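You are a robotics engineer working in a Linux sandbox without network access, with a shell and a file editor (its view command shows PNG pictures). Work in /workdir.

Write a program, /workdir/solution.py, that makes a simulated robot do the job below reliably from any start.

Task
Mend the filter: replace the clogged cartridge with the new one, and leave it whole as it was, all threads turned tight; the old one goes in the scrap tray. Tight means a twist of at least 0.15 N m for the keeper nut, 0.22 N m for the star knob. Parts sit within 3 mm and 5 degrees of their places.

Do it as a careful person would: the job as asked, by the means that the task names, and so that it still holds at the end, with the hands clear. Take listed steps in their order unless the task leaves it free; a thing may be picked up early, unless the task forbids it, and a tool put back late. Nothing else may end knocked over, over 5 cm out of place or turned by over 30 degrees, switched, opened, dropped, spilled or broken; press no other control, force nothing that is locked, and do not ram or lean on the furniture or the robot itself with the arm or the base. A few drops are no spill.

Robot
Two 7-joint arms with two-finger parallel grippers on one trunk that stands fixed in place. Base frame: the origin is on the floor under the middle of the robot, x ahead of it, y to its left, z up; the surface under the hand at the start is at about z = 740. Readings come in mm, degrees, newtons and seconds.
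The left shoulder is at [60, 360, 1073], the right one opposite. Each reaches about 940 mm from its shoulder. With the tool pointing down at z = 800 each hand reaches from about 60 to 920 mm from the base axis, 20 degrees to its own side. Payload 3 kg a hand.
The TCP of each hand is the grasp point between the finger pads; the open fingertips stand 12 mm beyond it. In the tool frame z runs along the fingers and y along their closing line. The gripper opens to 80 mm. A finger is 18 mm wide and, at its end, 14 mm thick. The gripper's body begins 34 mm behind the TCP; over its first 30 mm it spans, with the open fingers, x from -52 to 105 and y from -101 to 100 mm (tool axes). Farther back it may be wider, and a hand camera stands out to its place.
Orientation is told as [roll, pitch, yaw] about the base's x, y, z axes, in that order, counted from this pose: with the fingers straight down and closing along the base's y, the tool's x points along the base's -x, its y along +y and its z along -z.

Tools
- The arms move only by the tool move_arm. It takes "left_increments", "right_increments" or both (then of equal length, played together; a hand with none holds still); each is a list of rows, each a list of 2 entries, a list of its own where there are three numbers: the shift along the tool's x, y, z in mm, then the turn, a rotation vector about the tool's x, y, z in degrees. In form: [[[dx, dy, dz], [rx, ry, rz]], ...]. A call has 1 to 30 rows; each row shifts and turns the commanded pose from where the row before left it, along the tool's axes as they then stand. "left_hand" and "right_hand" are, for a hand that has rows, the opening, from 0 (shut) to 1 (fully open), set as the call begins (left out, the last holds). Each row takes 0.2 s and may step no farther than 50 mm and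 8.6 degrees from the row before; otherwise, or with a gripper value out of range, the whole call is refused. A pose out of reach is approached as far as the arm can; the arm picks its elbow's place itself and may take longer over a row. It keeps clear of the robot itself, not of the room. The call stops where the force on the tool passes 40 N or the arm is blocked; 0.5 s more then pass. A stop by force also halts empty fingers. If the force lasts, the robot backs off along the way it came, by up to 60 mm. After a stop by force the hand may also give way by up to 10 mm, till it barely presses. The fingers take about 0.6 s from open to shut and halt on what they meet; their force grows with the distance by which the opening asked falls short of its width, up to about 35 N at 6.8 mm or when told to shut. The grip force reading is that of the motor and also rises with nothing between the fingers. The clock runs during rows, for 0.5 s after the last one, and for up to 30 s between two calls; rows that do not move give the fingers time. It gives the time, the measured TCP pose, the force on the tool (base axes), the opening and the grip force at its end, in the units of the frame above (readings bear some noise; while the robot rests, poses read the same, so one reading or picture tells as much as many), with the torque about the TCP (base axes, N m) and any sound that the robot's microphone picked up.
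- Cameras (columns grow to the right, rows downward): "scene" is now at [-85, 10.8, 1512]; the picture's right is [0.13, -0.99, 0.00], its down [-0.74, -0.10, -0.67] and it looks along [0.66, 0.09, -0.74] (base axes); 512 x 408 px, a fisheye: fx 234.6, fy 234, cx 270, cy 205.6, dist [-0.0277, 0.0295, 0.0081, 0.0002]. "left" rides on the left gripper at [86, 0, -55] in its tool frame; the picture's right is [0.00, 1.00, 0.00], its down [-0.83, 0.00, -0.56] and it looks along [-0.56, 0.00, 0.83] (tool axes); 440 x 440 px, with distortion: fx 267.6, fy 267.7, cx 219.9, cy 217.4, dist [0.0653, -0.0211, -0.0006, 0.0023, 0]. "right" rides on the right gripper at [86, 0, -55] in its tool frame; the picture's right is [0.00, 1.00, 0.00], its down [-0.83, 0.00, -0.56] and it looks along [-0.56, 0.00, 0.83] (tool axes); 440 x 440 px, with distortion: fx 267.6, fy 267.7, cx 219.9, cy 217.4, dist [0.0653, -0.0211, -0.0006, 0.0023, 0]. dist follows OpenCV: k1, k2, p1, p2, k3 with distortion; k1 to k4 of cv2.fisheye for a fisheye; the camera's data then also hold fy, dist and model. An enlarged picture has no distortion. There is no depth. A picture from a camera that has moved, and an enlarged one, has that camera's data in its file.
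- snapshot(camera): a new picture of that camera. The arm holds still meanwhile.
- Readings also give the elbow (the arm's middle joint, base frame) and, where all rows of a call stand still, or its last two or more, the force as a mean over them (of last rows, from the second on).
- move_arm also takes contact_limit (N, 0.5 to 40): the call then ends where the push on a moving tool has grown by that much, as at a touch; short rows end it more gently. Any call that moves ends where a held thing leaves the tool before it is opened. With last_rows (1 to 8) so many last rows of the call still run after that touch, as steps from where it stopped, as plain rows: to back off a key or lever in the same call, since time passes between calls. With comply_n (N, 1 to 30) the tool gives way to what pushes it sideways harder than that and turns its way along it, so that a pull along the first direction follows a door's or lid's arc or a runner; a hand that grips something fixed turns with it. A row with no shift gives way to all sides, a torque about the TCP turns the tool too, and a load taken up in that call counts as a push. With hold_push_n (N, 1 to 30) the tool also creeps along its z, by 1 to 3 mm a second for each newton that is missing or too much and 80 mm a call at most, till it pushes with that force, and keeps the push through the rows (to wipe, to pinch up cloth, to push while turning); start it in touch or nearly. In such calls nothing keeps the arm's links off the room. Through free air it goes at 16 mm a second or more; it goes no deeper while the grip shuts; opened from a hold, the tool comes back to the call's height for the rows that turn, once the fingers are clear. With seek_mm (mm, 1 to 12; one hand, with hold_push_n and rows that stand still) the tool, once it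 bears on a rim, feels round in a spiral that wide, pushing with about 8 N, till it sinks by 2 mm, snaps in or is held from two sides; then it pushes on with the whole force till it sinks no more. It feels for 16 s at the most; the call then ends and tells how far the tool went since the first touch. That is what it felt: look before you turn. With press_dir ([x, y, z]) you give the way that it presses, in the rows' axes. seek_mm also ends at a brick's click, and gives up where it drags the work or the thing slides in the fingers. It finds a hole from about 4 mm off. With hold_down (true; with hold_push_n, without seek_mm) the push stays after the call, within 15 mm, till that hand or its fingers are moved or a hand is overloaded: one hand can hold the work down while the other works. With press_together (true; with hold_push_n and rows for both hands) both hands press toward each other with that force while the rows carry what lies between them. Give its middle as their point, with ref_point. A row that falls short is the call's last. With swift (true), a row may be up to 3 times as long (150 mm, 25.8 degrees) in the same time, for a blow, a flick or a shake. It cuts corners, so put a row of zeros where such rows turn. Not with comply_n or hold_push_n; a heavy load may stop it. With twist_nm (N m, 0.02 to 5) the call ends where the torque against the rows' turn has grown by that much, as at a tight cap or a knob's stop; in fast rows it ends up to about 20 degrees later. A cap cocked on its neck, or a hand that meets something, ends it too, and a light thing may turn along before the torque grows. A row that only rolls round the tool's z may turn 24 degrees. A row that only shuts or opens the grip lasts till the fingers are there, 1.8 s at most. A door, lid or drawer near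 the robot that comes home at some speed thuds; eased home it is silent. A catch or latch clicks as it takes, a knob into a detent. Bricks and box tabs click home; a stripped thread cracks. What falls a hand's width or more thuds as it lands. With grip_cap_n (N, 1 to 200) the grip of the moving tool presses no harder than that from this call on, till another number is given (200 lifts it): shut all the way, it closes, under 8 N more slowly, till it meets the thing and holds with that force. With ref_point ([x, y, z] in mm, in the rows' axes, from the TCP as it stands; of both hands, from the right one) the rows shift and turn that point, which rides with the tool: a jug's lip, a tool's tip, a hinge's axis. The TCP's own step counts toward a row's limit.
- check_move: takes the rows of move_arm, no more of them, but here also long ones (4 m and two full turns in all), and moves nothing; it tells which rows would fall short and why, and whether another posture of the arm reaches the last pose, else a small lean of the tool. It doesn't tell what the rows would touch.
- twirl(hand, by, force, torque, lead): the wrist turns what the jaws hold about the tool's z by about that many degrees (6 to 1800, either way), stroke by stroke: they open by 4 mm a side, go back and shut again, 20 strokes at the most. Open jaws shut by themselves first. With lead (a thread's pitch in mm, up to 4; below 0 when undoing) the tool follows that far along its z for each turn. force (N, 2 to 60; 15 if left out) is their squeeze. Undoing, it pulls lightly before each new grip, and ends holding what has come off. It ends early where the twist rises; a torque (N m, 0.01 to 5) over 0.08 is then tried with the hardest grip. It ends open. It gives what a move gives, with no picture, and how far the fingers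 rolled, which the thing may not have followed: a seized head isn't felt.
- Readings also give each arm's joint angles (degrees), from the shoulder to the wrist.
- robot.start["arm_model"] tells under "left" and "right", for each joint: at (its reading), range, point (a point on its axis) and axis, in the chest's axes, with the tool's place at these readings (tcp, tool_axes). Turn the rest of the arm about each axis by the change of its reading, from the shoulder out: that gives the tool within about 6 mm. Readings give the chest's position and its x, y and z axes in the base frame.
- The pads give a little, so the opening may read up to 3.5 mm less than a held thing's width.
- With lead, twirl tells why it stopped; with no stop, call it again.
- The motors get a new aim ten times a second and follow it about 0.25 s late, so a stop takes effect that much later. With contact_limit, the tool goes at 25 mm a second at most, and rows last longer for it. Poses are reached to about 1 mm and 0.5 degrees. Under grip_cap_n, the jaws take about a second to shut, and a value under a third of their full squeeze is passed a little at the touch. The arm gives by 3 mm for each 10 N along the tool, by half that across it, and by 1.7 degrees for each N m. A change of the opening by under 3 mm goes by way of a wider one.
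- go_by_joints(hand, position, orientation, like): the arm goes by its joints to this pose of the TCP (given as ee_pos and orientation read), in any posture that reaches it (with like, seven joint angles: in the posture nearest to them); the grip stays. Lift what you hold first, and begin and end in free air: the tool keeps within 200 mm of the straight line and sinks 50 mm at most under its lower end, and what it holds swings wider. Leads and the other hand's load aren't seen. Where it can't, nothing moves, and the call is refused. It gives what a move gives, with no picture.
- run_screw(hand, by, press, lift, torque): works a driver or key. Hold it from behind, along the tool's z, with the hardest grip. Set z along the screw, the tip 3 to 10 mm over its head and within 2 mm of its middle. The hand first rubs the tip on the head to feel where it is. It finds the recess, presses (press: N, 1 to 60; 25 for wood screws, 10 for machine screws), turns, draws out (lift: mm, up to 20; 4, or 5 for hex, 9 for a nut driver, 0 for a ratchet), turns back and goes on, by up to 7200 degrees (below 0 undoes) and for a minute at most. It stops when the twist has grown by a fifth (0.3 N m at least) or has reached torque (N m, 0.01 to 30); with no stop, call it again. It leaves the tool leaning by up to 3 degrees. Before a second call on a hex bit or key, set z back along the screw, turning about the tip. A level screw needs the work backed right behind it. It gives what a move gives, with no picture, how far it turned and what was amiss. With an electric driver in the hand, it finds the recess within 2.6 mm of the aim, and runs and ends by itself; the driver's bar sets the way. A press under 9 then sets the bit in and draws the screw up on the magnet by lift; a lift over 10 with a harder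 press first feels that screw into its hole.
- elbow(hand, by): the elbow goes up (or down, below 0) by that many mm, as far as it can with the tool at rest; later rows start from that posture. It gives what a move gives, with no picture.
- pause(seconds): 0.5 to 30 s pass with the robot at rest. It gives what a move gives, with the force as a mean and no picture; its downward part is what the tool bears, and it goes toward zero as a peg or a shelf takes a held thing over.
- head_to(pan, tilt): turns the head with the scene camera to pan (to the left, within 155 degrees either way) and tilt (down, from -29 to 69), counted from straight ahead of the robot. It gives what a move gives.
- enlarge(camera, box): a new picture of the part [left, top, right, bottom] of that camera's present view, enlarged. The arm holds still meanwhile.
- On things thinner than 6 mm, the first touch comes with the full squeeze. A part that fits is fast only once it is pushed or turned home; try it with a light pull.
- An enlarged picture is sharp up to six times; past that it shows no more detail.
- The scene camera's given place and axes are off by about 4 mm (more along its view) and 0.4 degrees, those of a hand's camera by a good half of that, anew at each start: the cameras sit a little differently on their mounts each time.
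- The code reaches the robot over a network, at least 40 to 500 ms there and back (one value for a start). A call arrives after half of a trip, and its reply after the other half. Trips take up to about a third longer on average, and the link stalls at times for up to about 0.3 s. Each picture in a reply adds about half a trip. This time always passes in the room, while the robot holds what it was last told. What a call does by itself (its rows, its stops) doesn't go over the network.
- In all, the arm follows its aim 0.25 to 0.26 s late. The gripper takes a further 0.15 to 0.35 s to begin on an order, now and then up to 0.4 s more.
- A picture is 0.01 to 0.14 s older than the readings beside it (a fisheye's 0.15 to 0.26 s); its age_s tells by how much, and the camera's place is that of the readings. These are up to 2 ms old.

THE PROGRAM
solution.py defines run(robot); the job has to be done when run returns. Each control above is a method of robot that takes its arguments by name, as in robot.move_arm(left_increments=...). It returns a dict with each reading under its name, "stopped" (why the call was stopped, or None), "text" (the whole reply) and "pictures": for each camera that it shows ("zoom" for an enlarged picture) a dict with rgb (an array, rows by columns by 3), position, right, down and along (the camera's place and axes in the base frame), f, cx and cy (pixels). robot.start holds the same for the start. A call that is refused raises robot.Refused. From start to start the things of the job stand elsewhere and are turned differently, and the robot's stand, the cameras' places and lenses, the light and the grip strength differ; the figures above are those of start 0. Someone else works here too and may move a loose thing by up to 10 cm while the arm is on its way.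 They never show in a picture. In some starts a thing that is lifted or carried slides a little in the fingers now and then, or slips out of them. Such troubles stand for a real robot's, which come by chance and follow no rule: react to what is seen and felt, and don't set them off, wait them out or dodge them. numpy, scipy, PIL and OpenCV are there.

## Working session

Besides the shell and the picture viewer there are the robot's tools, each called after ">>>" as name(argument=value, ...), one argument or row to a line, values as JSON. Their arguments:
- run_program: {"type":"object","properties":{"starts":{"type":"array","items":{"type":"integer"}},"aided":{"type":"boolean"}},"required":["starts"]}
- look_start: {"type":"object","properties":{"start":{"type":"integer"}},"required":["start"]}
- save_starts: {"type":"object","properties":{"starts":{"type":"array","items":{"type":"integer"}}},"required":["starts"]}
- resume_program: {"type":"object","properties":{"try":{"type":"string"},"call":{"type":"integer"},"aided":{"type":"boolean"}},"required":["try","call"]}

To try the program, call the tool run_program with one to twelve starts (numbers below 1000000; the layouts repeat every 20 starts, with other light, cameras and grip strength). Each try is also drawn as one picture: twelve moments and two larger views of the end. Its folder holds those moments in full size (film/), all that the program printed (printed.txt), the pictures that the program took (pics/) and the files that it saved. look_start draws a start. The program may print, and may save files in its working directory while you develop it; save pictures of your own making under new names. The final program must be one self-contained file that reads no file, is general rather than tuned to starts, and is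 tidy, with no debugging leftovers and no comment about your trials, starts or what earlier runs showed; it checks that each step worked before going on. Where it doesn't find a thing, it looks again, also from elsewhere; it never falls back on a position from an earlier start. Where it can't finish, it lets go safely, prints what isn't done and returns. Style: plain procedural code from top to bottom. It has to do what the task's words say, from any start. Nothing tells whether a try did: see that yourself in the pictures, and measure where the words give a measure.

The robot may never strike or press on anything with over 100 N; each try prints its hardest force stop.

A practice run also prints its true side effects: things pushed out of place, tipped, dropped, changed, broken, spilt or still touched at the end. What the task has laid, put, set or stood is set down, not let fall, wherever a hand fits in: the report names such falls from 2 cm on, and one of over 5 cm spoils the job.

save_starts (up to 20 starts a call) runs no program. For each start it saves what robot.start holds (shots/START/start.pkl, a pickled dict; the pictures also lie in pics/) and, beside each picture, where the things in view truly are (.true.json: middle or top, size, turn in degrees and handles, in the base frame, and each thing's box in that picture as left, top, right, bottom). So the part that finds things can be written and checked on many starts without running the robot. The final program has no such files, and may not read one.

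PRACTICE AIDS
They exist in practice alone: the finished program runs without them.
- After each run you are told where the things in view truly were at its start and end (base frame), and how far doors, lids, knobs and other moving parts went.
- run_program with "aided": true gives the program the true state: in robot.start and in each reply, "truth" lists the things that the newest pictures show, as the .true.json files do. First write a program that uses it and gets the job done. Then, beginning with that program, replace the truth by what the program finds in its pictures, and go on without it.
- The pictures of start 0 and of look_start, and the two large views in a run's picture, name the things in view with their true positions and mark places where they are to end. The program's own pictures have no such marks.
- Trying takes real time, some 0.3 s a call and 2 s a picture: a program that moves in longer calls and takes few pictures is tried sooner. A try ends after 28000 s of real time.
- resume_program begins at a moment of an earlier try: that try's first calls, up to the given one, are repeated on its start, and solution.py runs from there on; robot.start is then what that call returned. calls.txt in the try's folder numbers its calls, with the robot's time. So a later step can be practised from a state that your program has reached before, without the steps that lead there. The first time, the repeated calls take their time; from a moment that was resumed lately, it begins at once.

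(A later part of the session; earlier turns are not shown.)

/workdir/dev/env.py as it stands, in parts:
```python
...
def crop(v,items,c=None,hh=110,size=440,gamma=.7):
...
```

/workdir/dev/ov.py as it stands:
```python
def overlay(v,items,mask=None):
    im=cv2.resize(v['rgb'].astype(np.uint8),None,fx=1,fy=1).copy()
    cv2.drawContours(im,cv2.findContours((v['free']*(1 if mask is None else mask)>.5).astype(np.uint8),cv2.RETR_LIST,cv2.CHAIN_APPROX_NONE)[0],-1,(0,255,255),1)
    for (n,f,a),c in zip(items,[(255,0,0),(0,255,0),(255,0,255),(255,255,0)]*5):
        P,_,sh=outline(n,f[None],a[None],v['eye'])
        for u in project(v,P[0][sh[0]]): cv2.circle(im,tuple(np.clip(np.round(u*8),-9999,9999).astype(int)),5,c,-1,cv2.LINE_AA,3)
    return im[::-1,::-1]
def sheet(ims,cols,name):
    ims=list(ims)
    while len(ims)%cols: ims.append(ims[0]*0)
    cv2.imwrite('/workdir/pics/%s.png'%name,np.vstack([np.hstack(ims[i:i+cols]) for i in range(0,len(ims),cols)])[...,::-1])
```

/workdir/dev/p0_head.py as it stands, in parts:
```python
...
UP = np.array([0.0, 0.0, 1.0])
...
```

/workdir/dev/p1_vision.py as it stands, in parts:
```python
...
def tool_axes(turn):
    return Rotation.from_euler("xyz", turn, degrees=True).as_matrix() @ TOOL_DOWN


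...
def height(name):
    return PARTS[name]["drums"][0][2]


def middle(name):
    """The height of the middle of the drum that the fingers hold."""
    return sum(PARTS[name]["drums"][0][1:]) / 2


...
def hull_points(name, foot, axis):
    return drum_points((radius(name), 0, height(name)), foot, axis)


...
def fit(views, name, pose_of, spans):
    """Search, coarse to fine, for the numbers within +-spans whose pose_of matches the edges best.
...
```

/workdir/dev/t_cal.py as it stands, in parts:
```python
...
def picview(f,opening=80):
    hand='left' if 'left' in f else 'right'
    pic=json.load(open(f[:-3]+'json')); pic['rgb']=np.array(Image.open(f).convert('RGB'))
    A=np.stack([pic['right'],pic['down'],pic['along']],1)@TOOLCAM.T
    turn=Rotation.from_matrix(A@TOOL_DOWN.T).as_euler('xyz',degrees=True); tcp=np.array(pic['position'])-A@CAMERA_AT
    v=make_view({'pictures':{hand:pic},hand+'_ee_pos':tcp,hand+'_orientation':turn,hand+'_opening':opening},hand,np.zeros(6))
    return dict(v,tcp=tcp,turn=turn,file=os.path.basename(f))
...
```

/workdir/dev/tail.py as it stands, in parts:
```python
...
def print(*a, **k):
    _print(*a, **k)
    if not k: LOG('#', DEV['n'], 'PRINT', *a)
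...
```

```bash
cd /workdir; cat dev/p3_map.py; ls runs/032_start157/pics | grep png | tr '\n' ' '; cat dev/t_cal.py | head -40; cat dev/env.py
```

```text
# ---------------------------------------------------------------- the map

def cells(points):
    """The map's row and column under each point."""
    index = np.round((points[..., :2] - GRID[0, 0, :2]) / CELL).astype(int)
    return tuple(np.moveaxis(np.clip(index, 0, np.array(GRID.shape[:2]) - 1), -1, 0))


def depth_in_tray(job, points):
    """How far the points lie inside the tray's outer rim; below 0 outside."""
    centre, yaw = job["tray"]
    local = (points - centre) @ heading(np.array([yaw, yaw + 90])).T
    return (TRAY_SIZE / 2 - abs(local)).min(-1)


def floor_at(job, point):
    return job["table"] + TRAY_FLOOR * (depth_in_tray(job, point) > 0)


def height_map(job, without=None):
    """How high things stand over the table, leaving out the held part and the one named."""
    depth = depth_in_tray(job, GRID)
    heights = np.maximum(job["fixed"], TRAY_RIM * ((depth > -2) & (depth < 6))).astype(np.float32)
    for name, (foot, axis) in job["where"].items():
        for r, _, top in PARTS[name]["drums"] if name != without else []:
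            points = drum_points((r, 0, top), foot, axis)
            hull = cv2.convexHull(np.stack(cells(points)[::-1], 1).astype(np.int32))
            layer = cv2.fillConvexPoly(np.zeros_like(heights), hull, float(points[:, 2].max() - job["table"]))
            heights = np.maximum(heights, layer)
    return heights


def widened(heights, margin):
    """The map with all things made wider by the margin and higher by half of it."""
    size = 2 * int(margin / CELL) + 1
    wide = cv2.dilate(heights, cv2.getStructuringElement(cv2.MORPH_ELLIPSE, (size, size)))
    return wide + 0.5 * margin * (wide > 0)


def fit_tray(job, view):
    """The tray near where it was, orange inside its outline and grey outside: (score, middle, yaw)."""
    vote = (likeness(job, view, "orange") - likeness(job, view, "grey")) * view["free"]
    if job["held"]:
        blank(vote, view, hull_points(job["held"]["name"], *held_pose(job)))
    sides, shares = np.repeat(np.arange(4), 8), np.tile(np.linspace(-0.4, 0.4, 8), 4)
    out, along = TRAY_SIZE[sides % 2] / 2, TRAY_SIZE[1 - sides % 2] * shares
    (centre, yaw), best = job["tray"], np.zeros(3)
    for step, counts in ((12, (11, 11, 3)), (4, (3, 3, 3)), (1, (3, 3, 3))):
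        trial = best + step * np.array(list(itertools.product(*(range(-n, n + 1) for n in counts))))
        facing = yaw + trial[:, 2:] + 90 * sides
        normal = heading(facing)
        rim = centre + trial[:, None] * [1, 1, 0] + out[:, None] * normal + along[:, None] * heading(facing + 90)
        rim[..., 2] += TRAY_RIM * (np.sum((view["eye"] - rim) * normal, -1) < 0)
        score = np.mean([np.sign(by) * sample(vote, project(view, rim - by * normal))
                         for by in (-18, -8, -2, 2, 8, 18)], (0, 2)) - np.linalg.norm(trial, axis=1) / 5000
        best = trial[score.argmax()]
    NOTE("tray", best, score.max())
    return score.max(), centre + best * [1, 1, 0], yaw + best[2]


def open_pixels(job, view, name):
    """Where the picture shows the table top, and none of the other things that the map holds."""
    heights = widened(height_map(job, name), 2 * CELL) * (depth_in_tray(job, GRID) < -10)
    rows, columns = view["free"].shape
    pixels = np.stack(np.meshgrid(np.arange(1, columns, 3), np.arange(1, rows, 3)), -1)
    rays = np.dstack([(pixels - view["centre"]) / view["f"], np.ones(pixels.shape[:2])]) @ view["axes"].T
    rays /= np.maximum(-rays[..., 2:], 0.05)
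    drop = view["eye"][2] - job["table"]
    shows = job["top"][cells(view["eye"] + rays * drop)]
    for z in np.arange(0, min(drop, LEAFLET_HEIGHT), 6):
        shows &= heights[cells(view["eye"] + rays * (drop - z))] <= z
    return cv2.resize(shows.astype(np.float32), (columns, rows)) * cv2.erode(view["free"], np.ones((9, 9)))


def fit_loose(job, view, like, name, point):
    """The best pose, standing or lying, of a part seen toward the point: (score, foot, axis)."""
    floor, ray, span = floor_at(job, point), point - view["eye"], radius(name) + 3
    standing = point + ray * (floor + (middle(name) + height(name)) / 2 - point[2]) / ray[2]
    lying = point + ray * (floor + radius(name) - point[2]) / ray[2]
    fits = [fit_upright([view], name, at_height(standing, floor), [span, span])]
    yaws = range(0, 360 if name == "filter bowl" else 180, 90)
    fits += [fit_lying([view], name, lying, yaw, leeway, 48) for yaw in yaws for leeway in (span, span / 3)]
    rated = [(score + min(colour_match(view, like, name, foot, axis) - 0.3, 0), foot, axis) for foot, axis, score in fits]
    NOTE("loose", name, [(s, f, a, x[2]) for (s, f, a), x in zip(rated, fits)])
    return max(rated, key=lambda rating: rating[0] + 0.05 * rating[2][2])


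def find_part(job, view, name):
    """The pose of a part that stands or lies anywhere on the table, or None."""
    like = likeness(job, view, PARTS[name]["colour"]) * open_pixels(job, view, name)
    level = job["table"] + (middle(name) + radius(name)) / 2
    chart, size = from_above(view, like, level), int(1.5 * radius(name) / CELL) | 1
    blobs = cv2.blur(chart, (size, size)) - cv2.blur(chart, (3 * size, 3 * size))
    rated = []
    while len(rated) < 4 and blobs.max() > 0.15:
        point = GRID.reshape(-1, 3)[blobs.argmax()] + level * UP
        blobs[apart(GRID, point) < 2.5 * radius(name)] = 0
        rated.append(fit_loose(job, view, like, name, point))
    score, foot, axis = max(rated, key=lambda rating: rating[0], default=(0, None, None))
    return (foot, axis) if score > 0.5 else None
000_left.png 000_right.png 000_scene.png 006_scene.png 009_right.png 014_right.png 017_right.png 021_right.png 024_right.png 028_right.png 031_right.png 035_right.png 044_left.png 048_left.png 051_left.png 055_left.png 058_left.png 062_left.png 065_left.png 069_left.png 072_left.png 077_left.png 082_left.png 124_left.png 130_left.png 140_left.png 146_left.png 162_left.png 167_left.png 176_right.png 254_right.png 260_right.png 275_right.png 278_right.png 281_right.png 284_right.png 287_right.png 290_right.png 304_right.png 307_right.png 310_right.png 313_right.png 316_right.png 319_right.png 332_right.png 337_right.png 342_right.png 355_left.png 358_left.png 361_left.png 364_left.png 367_left.png 370_left.png 377_right.png 388_right.png 391_right.png 394_right.png 396_right.png 402_right.png 408_right.png 413_right.png 416_right.png 419_right.png 422_right.png 429_left.png 432_left.png 435_left.png 438_left.png 445_right.png 449_right.png 454_right.png 460_right.png 465_right.png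 470_right.png 474_right.png 477_right.png 480_right.png 481_right.png 487_right.png 490_right.png 498_left.png 502_left.png 507_left.png 512_left.png 519_right.png 523_right.png 528_right.png 549_right.png 553_right.png 559_right.png 564_right.png 568_right.png 572_right.png 576_right.png 600_left.png 604_left.png 610_left.png 615_left.png 622_right.png 626_right.png 631_right.png 757_left.png 761_left.png 765_left.png 785_left.png 789_left.png 793_left.png 810_left.png 814_left.png 818_left.png 909_left.png 912_left.png exec(open('/workdir/dev/env.py').read())
from PIL import Image
import os
TOOLCAM=np.array([[0,1,0],[-0.83,0,-0.56],[-0.56,0,0.83]]).T; TOOLCAM/=np.linalg.norm(TOOLCAM,axis=0)
def picview(f,opening=80):
    hand='left' if 'left' in f else 'right'
    pic=json.load(open(f[:-3]+'json')); pic['rgb']=np.array(Image.open(f).convert('RGB'))
    A=np.stack([pic['right'],pic['down'],pic['along']],1)@TOOLCAM.T
    turn=Rotation.from_matrix(A@TOOL_DOWN.T).as_euler('xyz',degrees=True); tcp=np.array(pic['position'])-A@CAMERA_AT
    v=make_view({'pictures':{hand:pic},hand+'_ee_pos':tcp,hand+'_orientation':turn,hand+'_opening':opening},hand,np.zeros(6))
    return dict(v,tcp=tcp,turn=turn,file=os.path.basename(f))
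def groups(run,n):
    fs=[f for f in sorted(glob.glob(f'/workdir/runs/{run}/pics/*.png')) if not os.path.basename(f).startswith('000')]
    G=[(k,list(g)[:8]) for k,g in itertools.groupby(fs,key=lambda f:f.split('_')[-1][:-4]) if k!='scene']
    return G[:n]
if __name__=='__main__':
    top=np.array([685,50,922.]); rows=[]
    for k,fs in groups('031_start142',6):
        V=[picview(f) for f in fs]; guess=np.mean([v['tcp'] for v in V[2:]],0)-32*UP
        F=[fit_upright([v],'star knob',guess-16*UP,[12,12,9]) for v in V]
        m,t,mis=solve_mount(V,guess,10)
        print(k,len(V),'guess err',guess-top,'scores',np.array([f[2] for f in F]),'mount',m*[1,1,1,57,57,57],t-top,round(mis,2))
        if k=='left' and len(rows)<1: rows.append(np.hstack([crop(v,[('star knob',top-16*UP,UP),('star knob',f[0],UP)],size=220,hh=90) for v,f in zip(V,F)]))
    cv2.imwrite('/tmp/v.png',np.vstack(rows)[...,::-1])
import pickle,time,glob,sys,json
for _f in sorted(glob.glob('/workdir/dev/p[0-9]_*.py')): exec(open(_f).read())
exec(open('/workdir/dev/ov.py').read())
np.set_printoptions(precision=2,suppress=True,linewidth=200)
def NOTE(*a): pass
def snaps(run):
    out=[]
    for f in sorted(glob.glob(f'/workdir/runs/{run}/snap*.pkl')):
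        cam,r,st,who=pickle.load(open(f,'rb')); t=r.get('truth') or []; t=t['things'] if isinstance(t,dict) else t
        out.append(dict(n=int(f[-8:-4]),cam=cam,r=r,st=st,who=who,truth={x['name']:x for x in t}))
    return out
def jobof(run,s):
    fs=sorted(glob.glob(f'/workdir/runs/{run}/job*.pkl')); j=pickle.load(open(fs[0],'rb')); j.update(s['st']); j['readings']=s['r']; return j
def viewof(s,mount=None): return make_view(s['r'],s['cam'],s['st']['mount'][s['cam']] if mount is None else mount)
def viewof(s,mount=None):
    v=make_view(s['r'],s['cam'],s['st']['mount'][s['cam']] if mount is None else mount)
    return dict(v,eye=v['eye']+s['st'].get('bias',{}).get(s['cam'],0))
def crop(v,items,c=None,hh=110,size=440,gamma=.7):
    n,f,a=items[0]; c=project(v,f+a*middle(n)) if c is None else c; k=size/2/hh
    A=np.array([[k,0,-k*(c[0]-hh)],[0,k,-k*(c[1]-hh)]])
    im=cv2.warpAffine((255*(v['rgb']/255)**gamma).astype(np.uint8),A,(size,size),flags=cv2.INTER_CUBIC)
    for (n,f,a),col in zip(items,[(0,255,0),(255,0,0),(255,0,255),(255,255,0)]*4):
        P,_,sh=outline(n,f[None],a[None],v['eye'])
        for u in project(v,P[0][sh[0]]): cv2.circle(im,tuple(np.clip(np.round(A@np.r_[u,1]),-9999,9999).astype(int)),1,col,-1)
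    return im[::-1,::-1]
```

View /workdir/runs/032_start157/film.png

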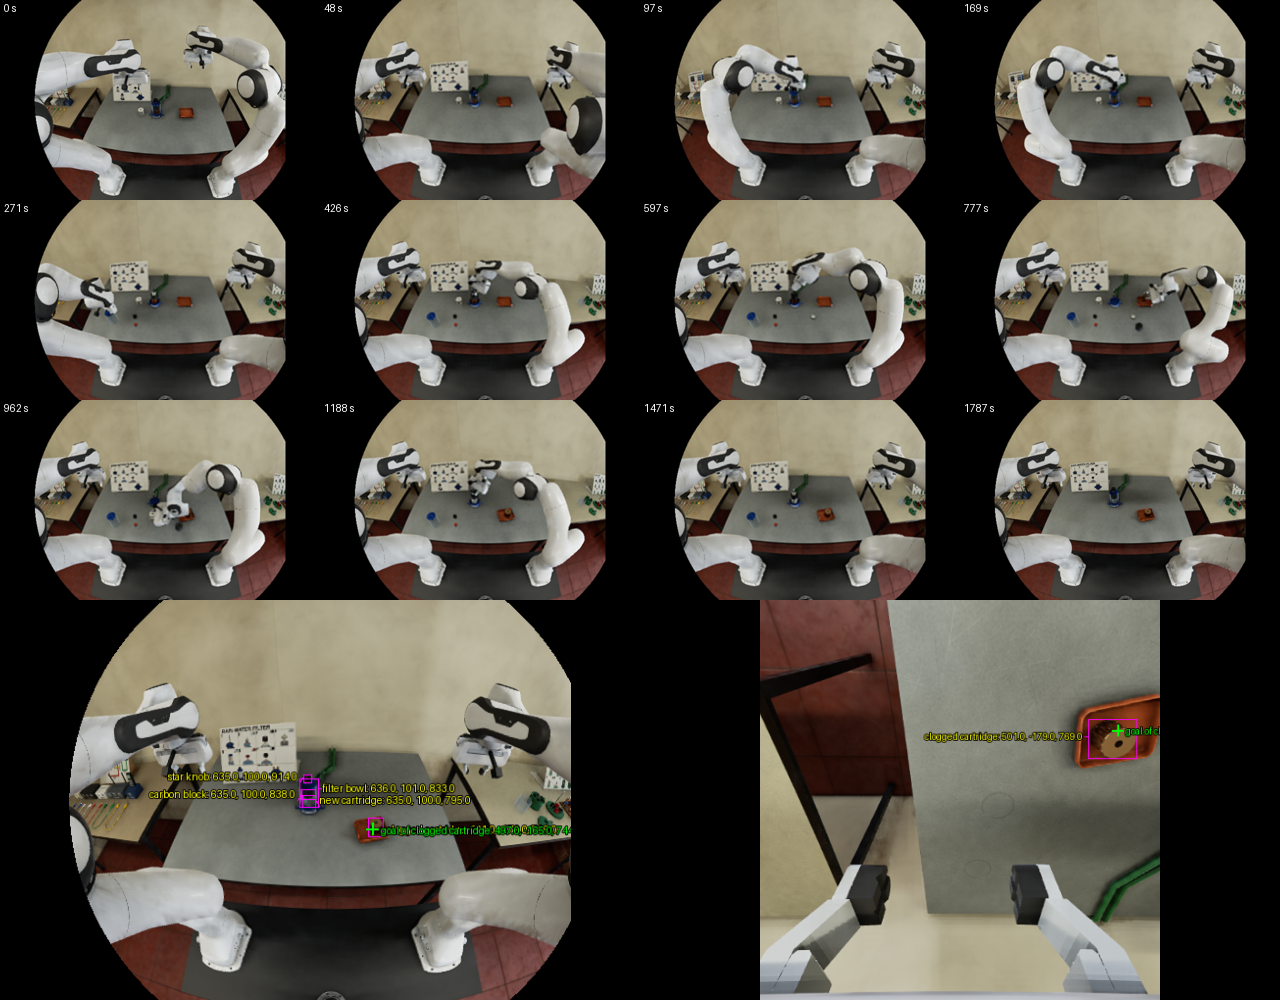

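```bash
cd /workdir; cat > dev/sheet.py <<'E'
import sys
__name__='x'
exec(open('/workdir/dev/t_cal.py').read())
run,a,b=sys.argv[1],int(sys.argv[2]),int(sys.argv[3]); S=int(sys.argv[4]) if len(sys.argv)>4 else 260
fs=[f for f in sorted(glob.glob(f'/workdir/runs/{run}/pics/*.png')) if a<=int(os.path.basename(f).split('_')[0])<=b and 'scene' not in f]
ims=[]
for f in fs:
    v=picview(f); print(v['file'],v['tcp'].round(),v['turn'].round())
    im=cv2.resize(np.ascontiguousarray(cv2.imread(f)[::-1,::-1]),(S,S),interpolation=cv2.INTER_AREA)
    cv2.putText(im,v['file'][:5],(4,16),0,0.55,(0,255,255),2); ims.append(im)
n=1560//S
while len(ims)%n: ims.append(ims[0]*0)
cv2.imwrite('/tmp/v.png',np.vstack([np.hstack(ims[i:i+n]) for i in range(0,len(ims),n)]))
E
python3 dev/sheet.py 032_start157 396 490
```

```text
396_right.png [ 651. -181.  832.] [  1.  68. -90.]
402_right.png [ 479. -179.  831.] [  0.  68. -91.]
408_right.png [ 400. -238.  836.] [  1.  68. -90.]
413_right.png [ 399. -250.  858.] [  0.  68. -90.]
416_right.png [602. 204. 927.] [ 0. -0. 46.]
419_right.png [447. 211. 910.] [-0. -0. 55.]
422_right.png [371. 189. 906.] [ 0. -0. 60.]
429_left.png [ 342.  419. 1021.] [-0. -0.  0.]
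432_left.png [441. -19. 908.] [ -0.  -0. -45.]
435_left.png [348. -52. 919.] [ -0.  -0. -55.]
438_left.png [ 372. -192.  927.] [  0.  -0. -61.]
445_right.png [ 401. -251.  822.] [  0. -35.  89.]
449_right.png [ 399. -251.  767.] [ -0. -35.  90.]
454_right.png [ 400. -240.  820.] [ -0.  55. 130.]
460_right.png [ 399. -239.  824.] [  0.  55. 130.]
465_right.png [ 400. -240.  835.] [  0.  68. -96.]
470_right.png [ 399. -238.  784.] [  0.  68. -97.]
474_right.png [ 651. -179.  832.] [ -1.  68. -91.]
477_right.png [ 647. -314.  889.] [ -0.  68. -91.]
480_right.png [ 507. -176.  834.] [  1.  68. -81.]
481_right.png [ 507. -176.  834.] [  1.  68. -81.]
487_right.png [ 501. -179.  839.] [  1.  68. -81.]
490_right.png [ 527. -308.  888.] [ -1.  68. -82.]
```

View /tmp/v.png

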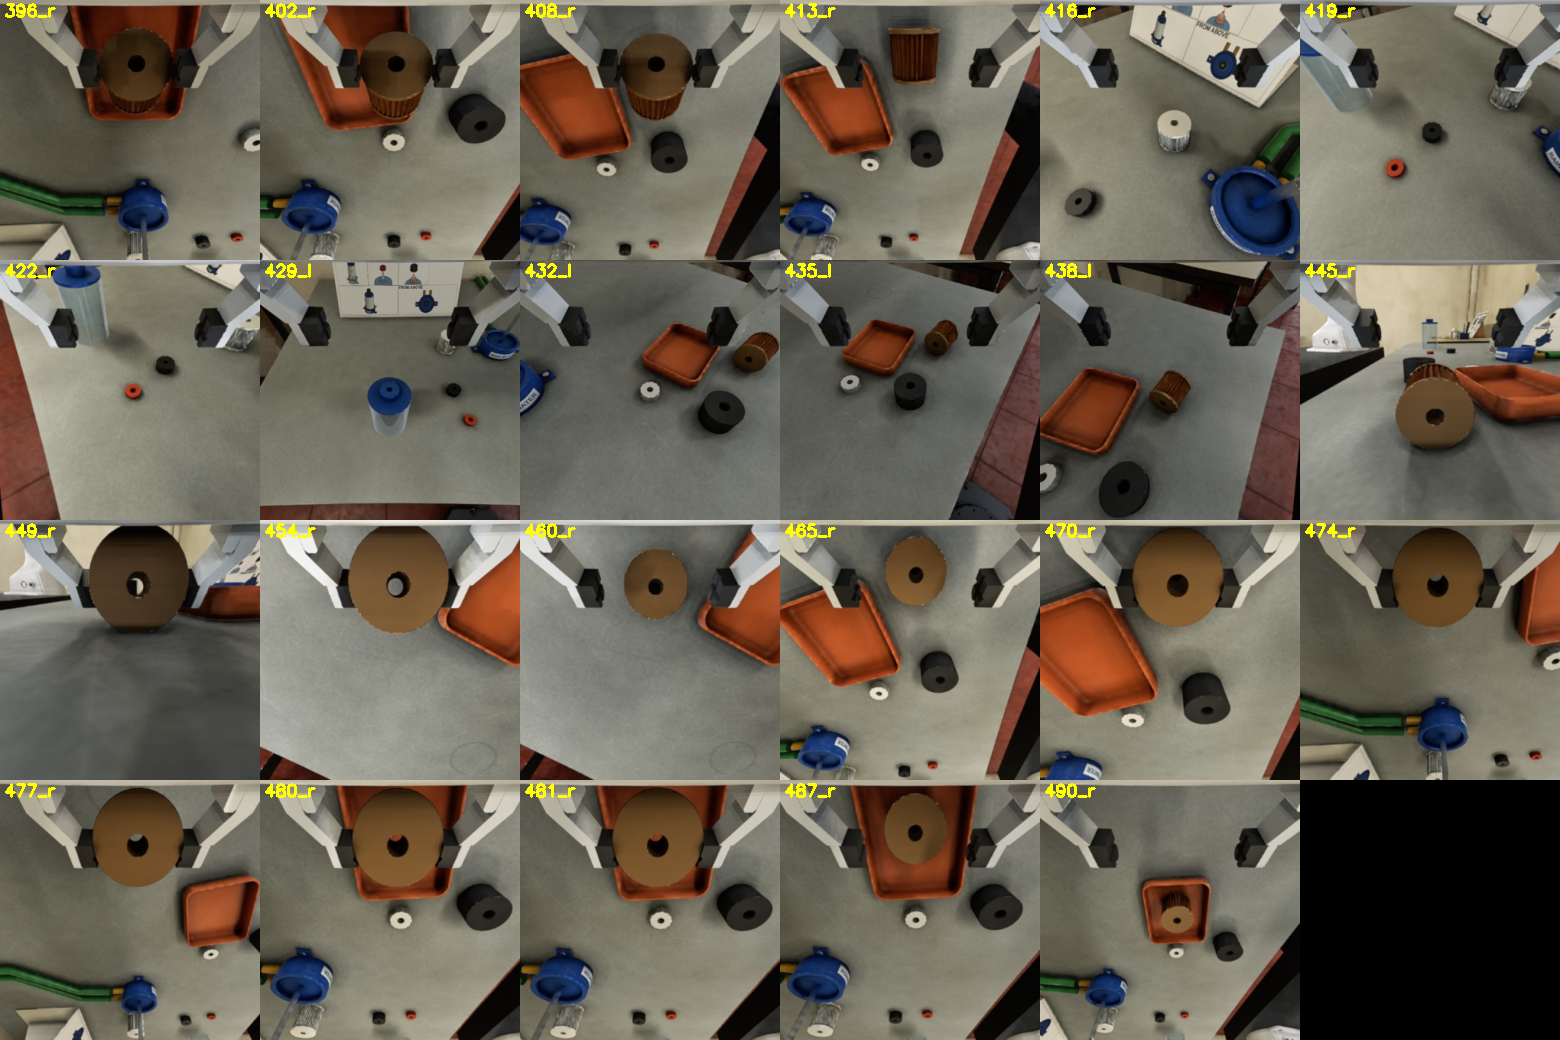

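```bash
cd /workdir; python3 dev/sheet.py 032_start157 332 402 310; sed -n '335,420p' runs/032_start157/calls.txt | awk '{printf "%s:%s:%s ", $1,$2,substr($4,1,4)}'
```

```text
332_right.png [ 380. -101.  808.] [  0.  43. -97.]
337_right.png [ 380. -100.  814.] [ -0.  42. -97.]
342_right.png [634. 100. 814.] [ -0.  68. -97.]
355_left.png [588. 257. 926.] [  0.  -0. -11.]
358_left.png [424. 273. 910.] [ -0.   0. -13.]
361_left.png [347. 260. 906.] [ -0.  -0. -20.]
364_left.png [ 343.  409. 1022.] [ 0. -0. 10.]
367_left.png [426. -57. 907.] [-0. -0. -5.]
370_left.png [322. -95. 922.] [-0. -0. -5.]
377_right.png [609.  99. 930.] [-0. -0. -0.]
388_right.png [ 632. -183.  831.] [  1.  68. -92.]
391_right.png [ 628. -315.  890.] [ -1.  68. -93.]
394_right.png [ 651. -181.  832.] [  1.  68. -90.]
396_right.png [ 651. -181.  832.] [  1.  68. -90.]
402_right.png [ 479. -179.  831.] [  0.  68. -91.]
335:764.4:move 336:767.7:move 337:767.9:chec 338:771.5:move 339:771.7:snap 340:772.1:chec 341:774.4:move 342:774.5:snap 343:774.9:chec 344:777.2:move 345:777.3:snap 346:777.7:snap 347:780.0:move 348:781.7:move 349:781.9:chec 350:784.4:move 351:784.6:chec 352:784.8:snap 353:786.1:move 354:787.2:move 355:787.4:chec 356:789.5:move 357:789.6:chec 358:789.8:snap 359:791.7:move 360:794.2:move 361:795.7:move 362:798.0:move 363:798.2:snap 364:798.9:chec 365:804.3:move 366:804.5:snap 367:805.1:chec 368:807.2:move 369:807.4:snap 370:808.0:chec 371:809.6:move 372:809.8:snap 373:810.3:chec 374:815.0:move 375:816.6:go_b 376:816.8:chec 377:818.8:move 378:819.0:snap 379:820.0:chec 380:823.7:move 381:823.8:snap 382:824.4:chec 383:826.3:move 384:826.5:snap 385:827.1:chec 386:829.2:move 387:829.4:snap 388:830.0:chec 389:834.7:move 390:835.7:go_b 391:836.0:chec 392:839.9:move 393:840.1:chec 394:840.2:snap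 395:844.2:move 396:846.3:move 397:848.3:move 398:848.5:snap 399:850.5:move 400:850.8:chec 401:854.7:move 402:854.9:chec 403:855.0:snap 404:858.4:move 405:860.4:move 406:861.7:move 407:864.0:move 408:864.1:snap 409:864.8:chec 410:871.5:move 411:873.0:move 412:873.1:chec 413:873.3:snap 414:874.8:move 415:878.3:move 416:880.4:move 417:882.4:move 418:882.5:snap 419:884.6:move 420:884.8:chec 
```

View /tmp/v.png

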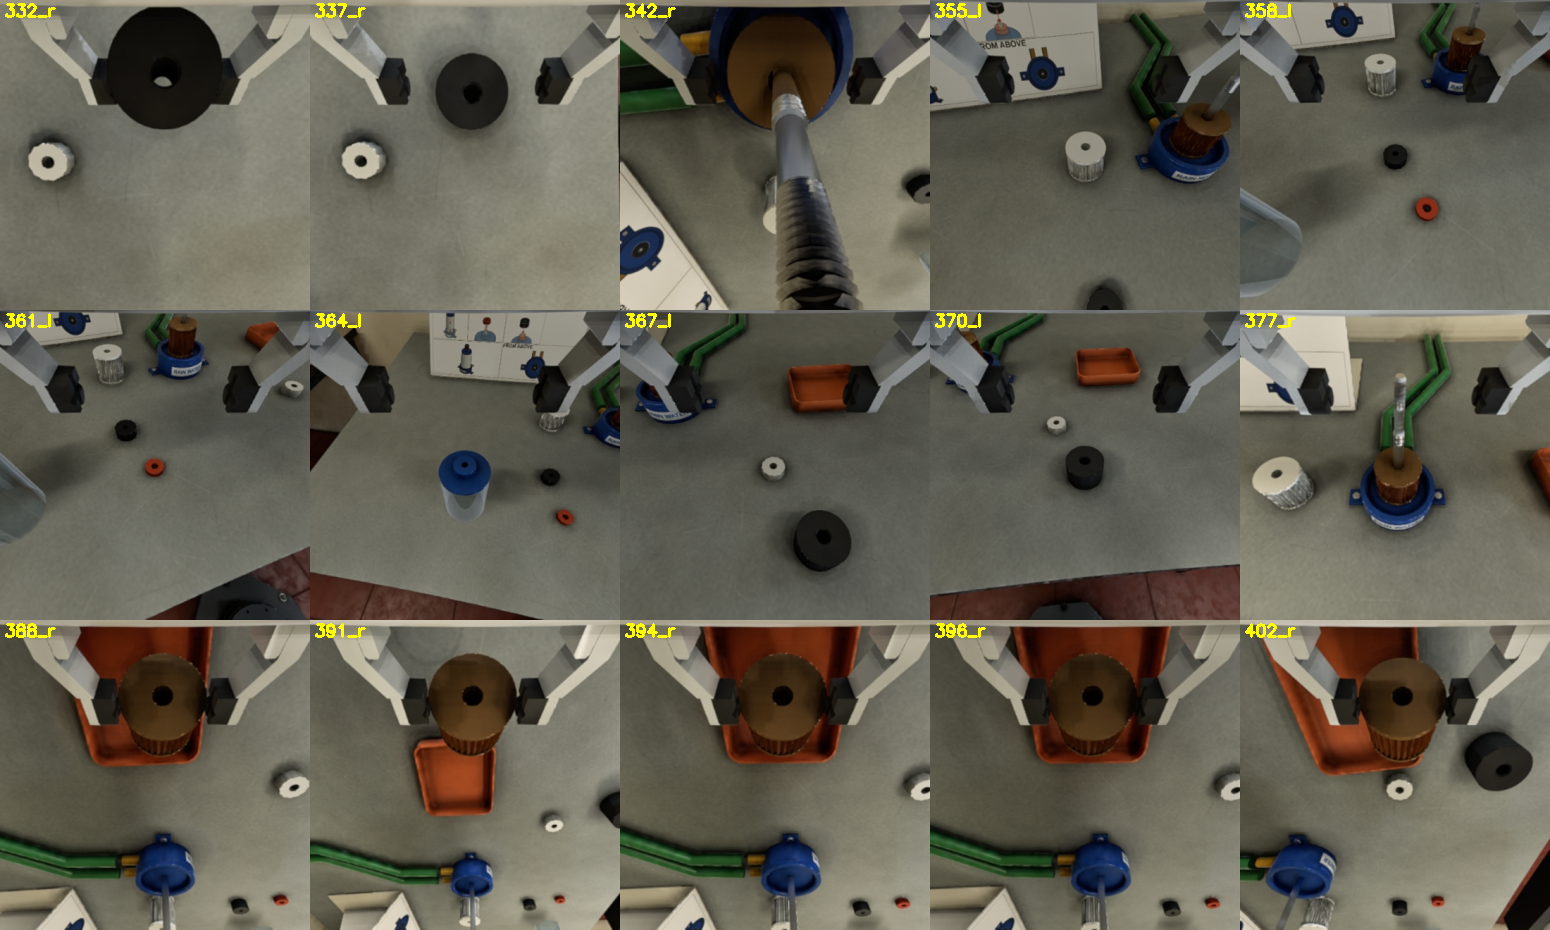

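```bash
cd /workdir; cat dev/p1_vision.py
```

```text
# ---------------------------------------------------------------- geometry

def unit(v):
    return v / np.maximum(np.linalg.norm(v, axis=-1, keepdims=True), 1e-9)


def heading(degrees):
    a = np.radians(degrees)
    return np.stack([np.cos(a), np.sin(a), 0 * a], -1)


def bearing(v):
    return float(np.degrees(np.arctan2(v[1], v[0])))


def apart(a, b):
    """Distance as seen from above."""
    return np.linalg.norm(np.asarray(a)[..., :2] - np.asarray(b)[..., :2], axis=-1)


def at_height(p, z):
    return np.array([p[0], p[1], z], float)


def tool_axes(turn):
    return Rotation.from_euler("xyz", turn, degrees=True).as_matrix() @ TOOL_DOWN


def radius(name):
    return max(drum[0] for drum in PARTS[name]["drums"])


def height(name):
    return PARTS[name]["drums"][0][2]


def middle(name):
    """The height of the middle of the drum that the fingers hold."""
    return sum(PARTS[name]["drums"][0][1:]) / 2


def width(name):
    """What the fingers span on the part."""
    return 2 * PARTS[name]["drums"][0][0]


def tilt_of(axis):
    return float(np.degrees(np.arccos(np.clip(axis[2], -1, 1))))


def box_points(xs, ys, zs, step):
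    ticks = [np.linspace(lo, hi, int(abs(hi - lo) / step) + 2) for lo, hi in (xs, ys, zs)]
    return np.array(list(itertools.product(*ticks)))


def drum_points(drum, foot, axis):
    """Points on both rims of a drum."""
    r, low, high = drum
    rim = r * heading(np.arange(0, 360, 15))[:, :2] @ np.linalg.svd(axis[None])[2][1:]
    return np.vstack([foot + low * axis + rim, foot + high * axis + rim])


def hull_points(name, foot, axis):
    return drum_points((radius(name), 0, height(name)), foot, axis)


# ---------------------------------------------------------------- pictures

def project(view, points):
    local = (points - view["eye"]) @ view["axes"]
    return local[..., :2] / np.maximum(local[..., 2:], 1.0) * view["f"] + view["centre"]


def sample(image, pixels, outside=0.0):
    return map_coordinates(image, [pixels[..., 1], pixels[..., 0]], order=1, cval=outside)


def blank(image, view, points, value=0):
    """Paint over what the points span in the view."""
    corners = np.clip(project(view, points), -5000, 5000)
    cv2.fillConvexPoly(image, cv2.convexHull(np.round(corners).astype(np.int32)), value)


def remount(view, mount):
    """The view with the camera's mounting error (shift, rotation vector) taken out."""
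    eye, axes = view["given"]
    return dict(view, eye=eye + axes @ mount[:3], axes=axes @ Rotation.from_rotvec(mount[3:]).as_matrix())


def make_view(reply, camera, mount):
    """A picture without distortion, with a mask of what the camera's own gripper does not hide."""
    pic = reply["pictures"][camera]
    lens = np.array([[pic["f"], 0, pic["cx"]], [0, pic.get("fy", pic["f"]), pic["cy"]], [0, 0, 1]])
    size = pic["rgb"].shape[1::-1]
    model = cv2.fisheye if pic.get("model") == "fisheye" else cv2
    dist = np.array(pic.get("dist", [0] * 4), float)
    maps = model.initUndistortRectifyMap(lens, dist, np.eye(3), lens, size, cv2.CV_32F)
    rgb = cv2.remap(np.asarray(pic["rgb"], np.float32), *maps, cv2.INTER_LINEAR, borderMode=cv2.BORDER_REPLICATE)
    given = np.array(pic["position"], float), np.stack([pic["right"], pic["down"], pic["along"]], 1)
    free = np.zeros(size[::-1], np.float32)
    free[2:-2, 2:-2] = 1
    view = remount(dict(rgb=rgb, f=np.diag(lens)[:2], centre=lens[:2, 2], given=given, free=free, made={}), mount)
    if camera in SIDE:
        tcp, tool = np.array(reply[camera + "_ee_pos"]), tool_axes(reply[camera + "_orientation"])
        gap = reply[camera + "_opening"] / 2
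        pad = box_points((-10, 10), (gap - 0.5, gap + 15.5), (-8, 13), 99)
        root = box_points((-12, 12), (gap + 11, gap + 28), (-36, -20), 99)
        shank = np.vstack([box_points((-10, 10), (gap + 7, gap + 16), (-8, -4), 99), root])
        palm = box_points((-18, 20), (0, 100), (-50, -32), 99)
        for solid, side in itertools.product((pad, shank, palm), (1, -1)):
            blank(free, view, tcp + (solid * [1, side, 1]) @ tool.T)
    return view


def from_above(view, image, z):
    """The image laid on the map, as if all that it shows were at height z."""
    return sample(image * view["free"], project(view, GRID + z * UP))


def likeness(job, view, colour):
    """How much each pixel has the colour, 0 to 1. The table sets what counts as grey."""
    pixels = project(view, GRID[job["bare"]][::7] + job["table"] * UP)
    columns, rows = pixels[sample(view["free"], pixels) > 0.5].astype(int).T
    grey = np.median(view["rgb"][rows, columns] if len(rows) > 50 else view["rgb"].reshape(-1, 3), 0)
    shade = (cv2.GaussianBlur(view["rgb"], (0, 0), 0.7) + 5) / (grey + 5)
    r, g, b = np.moveaxis(shade, -1, 0)
    low, high = shade.min(2), shade.max(2)
    nearby = cv2.medianBlur((np.clip(low[::4, ::4], 0.6, 1) * 250).astype(np.uint8), 41) / 250
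    light = cv2.resize(nearby, low.shape[::-1])
    tests = {
        "black": lambda: [(0.85 - high) / 0.45, (0.26 - high + low) / 0.1],
        "white": lambda: [(low / light - 1.12) / 0.3, (1.45 - high / low) / 0.15],
        "grey": lambda: [(low - 0.45) / 0.1, (1.9 - high) / 0.1, (1.2 - high / low) / 0.06],
        "blue": lambda: [(b / r - 1.35) / 0.4, (b / g - 1.1) / 0.2],
        "green": lambda: [(g / r - 1.15) / 0.2, (g / b - 1.15) / 0.2],
        "orange": lambda: [(r / b - 2) / 0.6, (r / g - 1.45) / 0.25, (r - 0.6) / 0.2],
        "red": lambda: [(r / g - 1.9) / 0.9, (r - 0.6) / 0.2],
        "brown": lambda: [(r / b - 1.4) / 0.4, (r / g - 1.15) / 0.15, np.maximum(2 - r / g, 0.8 - r) / 0.25],
    }
    return np.clip(np.min(tests[colour](), 0), 0, 1).astype(np.float32)


def edge_map(view, blur):
    """Gradient tensor (xx, xy, yy), scaled to be near 1 on the crest of any clear edge."""
    if blur not in view["made"]:
        smooth = cv2.GaussianBlur(np.sqrt(view["rgb"] + 10), (0, 0), blur)
        gx, gy = cv2.Sobel(smooth, -1, 1, 0) / 8, cv2.Sobel(smooth, -1, 0, 1) / 8
        xx, xy, yy = (gx * gx).sum(2), (gx * gy).sum(2), (gy * gy).sum(2)
        span = 2 * int(2 * blur) + 1
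        crest = cv2.GaussianBlur(cv2.dilate(xx + yy, np.ones((span, span))), (0, 0), blur) + (0.2 / blur) ** 2
        view["made"][blur] = xx / crest, xy / crest, yy / crest
    return view["made"][blur]


def outline(name, feet, axes, eye):
    """For many poses at once: points on the part's edges, steps along these, and which ones show."""
    feet, axes = feet[:, None], axes[:, None]
    rise = np.sum((eye - feet) * axes, -1, keepdims=True)
    out = eye - feet - rise * axes
    away = np.linalg.norm(out, axis=-1, keepdims=True)
    front = unit(out)
    across = np.cross(axes, front)
    angle = np.linspace(0, 2 * np.pi, 41)[:-1, None]
    spoke = np.cos(angle) * front + np.sin(angle) * across
    along = np.cross(axes, spoke) * angle[1]
    pieces = []
    for r, low, high in PARTS[name]["drums"]:
        near = away * np.cos(angle) > r
        pieces.append((feet + high * axes + r * spoke, r * along, near | (rise > high)))
        pieces.append((feet + low * axes + r * spoke, r * along, near | (rise < low)))
        cos = np.minimum(r / np.maximum(away, 1e-6), 1)
        levels = low + (high - low) * (np.arange(8)[:, None] + 0.5) / 8
        for side in (1, -1):
            flank = feet + r * (cos * front + side * np.sqrt(1 - cos ** 2) * across)
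            pieces.append((flank + levels * axes, axes * (high - low) / 8, away > r))
    hole, ends = PARTS[name]["hole"], (height(name), PARTS[name]["drums"][-1][1])
    mouth, far_end = np.where(rise > height(name), *ends), np.where(rise < height(name), *ends)
    facing = (rise > height(name)) | (rise < 0)
    rim, step = hole * spoke[:, ::2], 3 * hole * along[:, ::2]
    passage = rim + (out - rim) * (ends[0] - ends[1]) / (abs(rise - far_end) + 1e-6)
    pieces.append((feet + mouth * axes + rim, step, facing))
    pieces.append((feet + far_end * axes + rim, step, facing & (np.linalg.norm(passage, axis=-1, keepdims=True) < hole)))
    points = np.concatenate([p for p, _, _ in pieces], 1)
    steps = np.concatenate([np.broadcast_to(s, p.shape) for p, s, _ in pieces], 1)
    shows = np.concatenate([np.broadcast_to(v[..., 0], p.shape[:2]) for p, _, v in pieces], 1)
    return points, steps, shows


def edge_score(view, name, feet, axes, blur):
    """The share of the part's edges, for each pose, that the picture bears out."""
    points, steps, shows = outline(name, feet, axes, view["eye"])
    pixels = project(view, points)
    run = project(view, points + 0.1 * steps) - pixels
    weight = np.linalg.norm(run, axis=-1) * shows
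    tx, ty = np.moveaxis(unit(run), -1, 0)
    xx, xy, yy = (sample(m, pixels) for m in edge_map(view, blur))
    strength = np.maximum((ty * ty - tx * tx) * (xx - yy) - 4 * tx * ty * xy, 0) / np.sqrt(xx + yy + 1e-6)
    seen = weight * sample(view["free"], pixels)
    return (strength * seen).sum(1) / np.maximum(seen.sum(1), 0.45 * weight.sum(1) + 1e-9)


def fit(views, name, pose_of, spans):
    """Search, coarse to fine, for the numbers within +-spans whose pose_of matches the edges best.

    One unit of each number should move the edges by about a millimetre. Gives foot, axis and score.
    """
    spans = np.array(spans, float)
    beam = np.zeros((1, len(spans)))
    foot, axis = (v[0] for v in pose_of(beam))
    pixel = min(np.linalg.norm(foot + height(name) * axis - v["eye"]) / v["f"][0] for v in views)
    step, reach = 3.0 * pixel, spans
    while np.prod(2 * np.ceil(reach / step) + 1) > 3000:
        step *= 1.2
    while True:
        ticks = [np.arange(-n, n + 1) * step for n in np.ceil(reach / step - 1e-6)]
        trial = (beam[:, None] + np.array(list(itertools.product(*ticks)))).reshape(-1, len(spans))
        trial = np.unique(np.clip(trial, -spans, spans).round(4), axis=0)
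        feet, axes = pose_of(trial)
        blur = float(np.clip(np.round(0.6 * step / pixel), 1, 4))
        score = np.mean([edge_score(v, name, feet, axes, blur) for v in views], 0)
        order = np.argsort(-score)
        if step < 0.15 * pixel:
            return feet[order[0]], axes[order[0]], score[order[0]]
        beam = trial[order[:6 if step > pixel else 2]]
        step /= 2
        reach = np.full(len(spans), step)


def fit_upright(views, name, foot, spans):
    """Fit a standing part near foot; spans has x and y, or x, y and z."""
    def pose_of(q):
        return foot + q @ np.eye(3)[:len(spans)], np.tile(UP, (len(q), 1))
    return fit(views, name, pose_of, spans)


def fit_lying(views, name, centre, yaw, span, yaw_span):
    """Fit a part on its side, with the middle of its first drum near centre."""
    def pose_of(q):
        axes = heading(yaw + 3 * q[:, 2])
        return centre + q[:, :2] @ np.eye(3)[:2] - middle(name) * axes, axes
    return fit(views, name, pose_of, [span, span, yaw_span / 3])


def colour_match(view, like, name, foot, axis):
    """How much more of the part's colour lies within its outline than around it."""
    inside = np.zeros(like.shape, np.uint8)
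    for drum in PARTS[name]["drums"]:
        blank(inside, view, drum_points(drum, foot, axis), 1)
    around = (cv2.dilate(inside, np.ones((9, 9))) - inside) * view["free"]
    seen = inside * view["free"]
    return (like * seen).sum() / max(seen.sum(), 0.5 * inside.sum(), 50) - (like * around).sum() / (around.sum() + 1)


def solve_mount(views, guess, doubt):
    """From views of the knob on the filter: the camera's mounting error, the knob's top, the misfit."""
    mount, top, rise = np.zeros(6), guess, height("star knob") * UP
    for spans in ([12, 12, 9], [2, 2], [1, 1]):
        fits = [fit_upright([remount(v, mount)], "star knob", top - rise, spans) for v in views]
        marks = [(v, project(remount(v, mount), foot + rise)) for v, (foot, _, score) in zip(views, fits) if score > 0.35]
        if len(marks) < max(3, len(views) - 2):
            return mount, top, np.inf

        def misses(x):
            pixels = [project(remount(v, x[:6]), x[6:]) - mark for v, mark in marks]
            return np.r_[2 * np.arcsinh(np.ravel(pixels) / 0.6), x[:3] / 2.5, x[3:6] / 0.005, (x[6:] - guess) / doubt]

        best = least_squares(misses, np.r_[mount, top], x_scale=[1] * 3 + [0.005] * 3 + [1] * 3)
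        mount, top = best.x[:6], best.x[6:]
    return mount, top, 0.6 * np.mean(abs(np.sinh(best.fun[:-9] / 2)))
```

```bash
cd /workdir; cat > dev/t_swing.py <<'E'
__name__='x'
exec(open('/workdir/dev/t_cal.py').read())
name='clogged cartridge'; ims=[]
for n in (388,391,396,402,408,474,480):
    v=picview(f'/workdir/runs/032_start157/pics/{n}_right.png',51)
    axes=tool_axes(v['turn']); foot=v['tcp']-44*UP; axis=UP
    drops=np.arange(0, 1.5 * (height(name) - middle(name)), 20)
    fits=[fit([v], name, lambda q: (foot - drop * UP + q @ axes.T, np.tile(axis, (len(q), 1))), [12, 1.5, 12]) for drop in drops]
    print(n,[( (f-foot).round(1),round(s,2)) for f,a,s in fits])
    best=max(fits,key=lambda f:f[2]); more=[]
    t=time.time()
    for sw in (-36,-24,-12,12,24,36):
        ax=Rotation.from_rotvec(sw*axes[:,1],degrees=True).apply(axis); f0=foot+height(name)*(axis-ax)
        ff=max([fit([v], name, lambda q: (f0 - drop * UP + q @ axes.T, np.tile(ax, (len(q), 1))), [12, 1.5, 12]) for drop in drops],key=lambda f:f[2])
        more.append(ff); print('    ',sw,(ff[0]+50*ax-foot-50*UP).round(1),round(ff[2],2), 'low',round(hull_points(name,ff[0],ax)[:,2].min()-foot[2],1))
    b2=max(more,key=lambda f:f[2])
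    ims.append(crop(v,[(name,best[0],best[1]),(name,b2[0],b2[1])],size=300,hh=130))
print(time.time()-t)
cv2.imwrite('/tmp/v.png',np.vstack([np.hstack(ims[:4]),np.hstack(ims[4:]+[ims[0]*0])])[...,::-1])
E
python3 dev/t_swing.py; cat dev/p2_scene.py | sed -n '/def chart_table/,$p'
```

```text
388 [(array([-0.6, 11.9, -2.7]), np.float64(0.29)), (array([ -0. ,  12.5, -13.3]), np.float64(0.27))]
     -36 [-0.4  6.3  2.6] 0.31 low -3.1
     -24 [ 0.1 14.5  7.1] 0.3 low 0.8
     -12 [ 1.1 -9.8 -6.1] 0.29 low -10.4
     12 [  2.1  12.6 -16.7] 0.28 low -21.0
     24 [-1.9 -8.3  2.4] 0.27 low -3.9
     36 [  1.9   8.6 -11.7] 0.28 low -17.4
391 [(array([-1.1,  9.5,  2.2]), np.float64(0.23)), (array([  1.2,  13.5, -18.5]), np.float64(0.27))]
     -36 [1.1 5.8 4.8] 0.25 low -0.8
     -24 [-1.   7.3 -9.1] 0.26 low -15.3
     -12 [-1.6 -1.7  2.4] 0.21 low -2.0
     12 [  1.3  12.6 -17. ] 0.26 low -21.4
     24 [  1.9  10.9 -15.7] 0.26 low -22.0
     36 [  1.9  10.8 -15.7] 0.25 low -21.3
396 [(array([-1.4,  9.5,  2. ]), np.float64(0.29)), (array([  1. ,  12.9, -19.2]), np.float64(0.29))]
     -36 [  0.7 -11.2  -7.7] 0.34 low -13.3
     -24 [ 0.6 14.1  7.2] 0.31 low 1.0
     -12 [ 1.1 -9.4 -6.9] 0.29 low -11.2
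     12 [  0.8  13.1 -19.3] 0.26 low -23.6
     24 [-1.6 -8.8  3.1] 0.29 low -3.1
     36 [-1.4  4.2 -7.2] 0.28 low -12.8
402 [(array([-1.3, 13.1,  1. ]), np.float64(0.24)), (array([ -0.1,  13.9, -17. ]), np.float64(0.25))]
     -36 [-0.1  5.6 -1.2] 0.26 low -6.9
     -24 [-0.6 -2.6 12.3] 0.25 low 6.1
     -12 [0.2 9.7 9. ] 0.24 low 4.7
     12 [1.4 7.5 5.6] 0.23 low 1.3
     24 [-1.6 -9.8  3.5] 0.3 low -2.7
     36 [  1.3  14.5 -16.1] 0.27 low -21.7
408 [(array([1.5, 8.5, 3. ]), np.float64(0.28)), (array([ -1.3,  13. , -20. ]), np.float64(0.25))]
     -36 [0.5 5.9 2.7] 0.29 low -2.9
     -24 [ -1.4   9.2 -14.1] 0.26 low -20.3
     -12 [1.6 9.  8.9] 0.24 low 4.6
     12 [1.6 8.1 0.3] 0.26 low -4.0
     24 [ -1.1 -10.2   4.3] 0.27 low -1.9
     36 [  1.6  14.1 -13.2] 0.29 low -18.8
474 [(array([ -1.5,   3.7, -10.4]), np.float64(0.24)), (array([ -1.4,   7.7, -20. ]), np.float64(0.23))]
     -36 [-1.3  8.8  5.8] 0.25 low 0.2
     -24 [-0.9  1.1 12.5] 0.29 low 6.3
     -12 [-1.5  1.2  5.5] 0.3 low 1.2
     12 [ -1.4   4.3 -17.8] 0.25 low -22.1
     24 [ -1.4   7.6 -23.9] 0.26 low -30.1
     36 [-1.5 -4.7  5.3] 0.27 low -0.4
480 [(array([-0.2,  7.5,  4.3]), np.float64(0.28)), (array([ -2.5,   7.3, -19.7]), np.float64(0.27))]
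     -36 [-1.6 -0.  12.3] 0.28 low 6.6
     -24 [-1.9  2.2  9.5] 0.31 low 3.3
     -12 [-1.7  0.8  5.2] 0.32 low 0.9
     12 [-1.3  0.5 11.2] 0.27 low 6.9
     24 [-1.8  1.6  7.1] 0.31 low 0.9
     36 [-0.4 -4.7  6.1] 0.32 low 0.4
1.13407301902771
def chart_table(job, view):
    """Note where the table is bare, and how high the leaflet, the hoses and the filter's base stand."""
    offset, away = GRID - job["rod"], apart(GRID, job["rod"])
    hoses = from_above(view, likeness(job, view, "green"), job["table"] + 18) > 0.5
    hoses |= (abs(offset[..., 0] - 90) < 90) & (abs(offset[..., 1]) < 28)
    lugs = (abs(offset[..., 0]) < 12) & (abs(offset[..., 1]) < 68)
    layers = [leaflet_heights(job, view), 30 * hoses, 10 * lugs, 36 * (away < 47), ROD_TOP * (away < 8)]
    job["fixed"] = np.max(layers, 0).astype(np.float32)
    grey = from_above(view, likeness(job, view, "grey"), job["table"])
    rows = grey[:, abs(offset[0, :, 1]) < 300].mean(1) > 0.3
    columns = grey[abs(offset[:, 0, 0] + 200) < 80].mean(0) > 0.6
    job["top"] = np.outer(rows, columns)
    job["bare"] = job["top"] & (job["fixed"] == 0)
```

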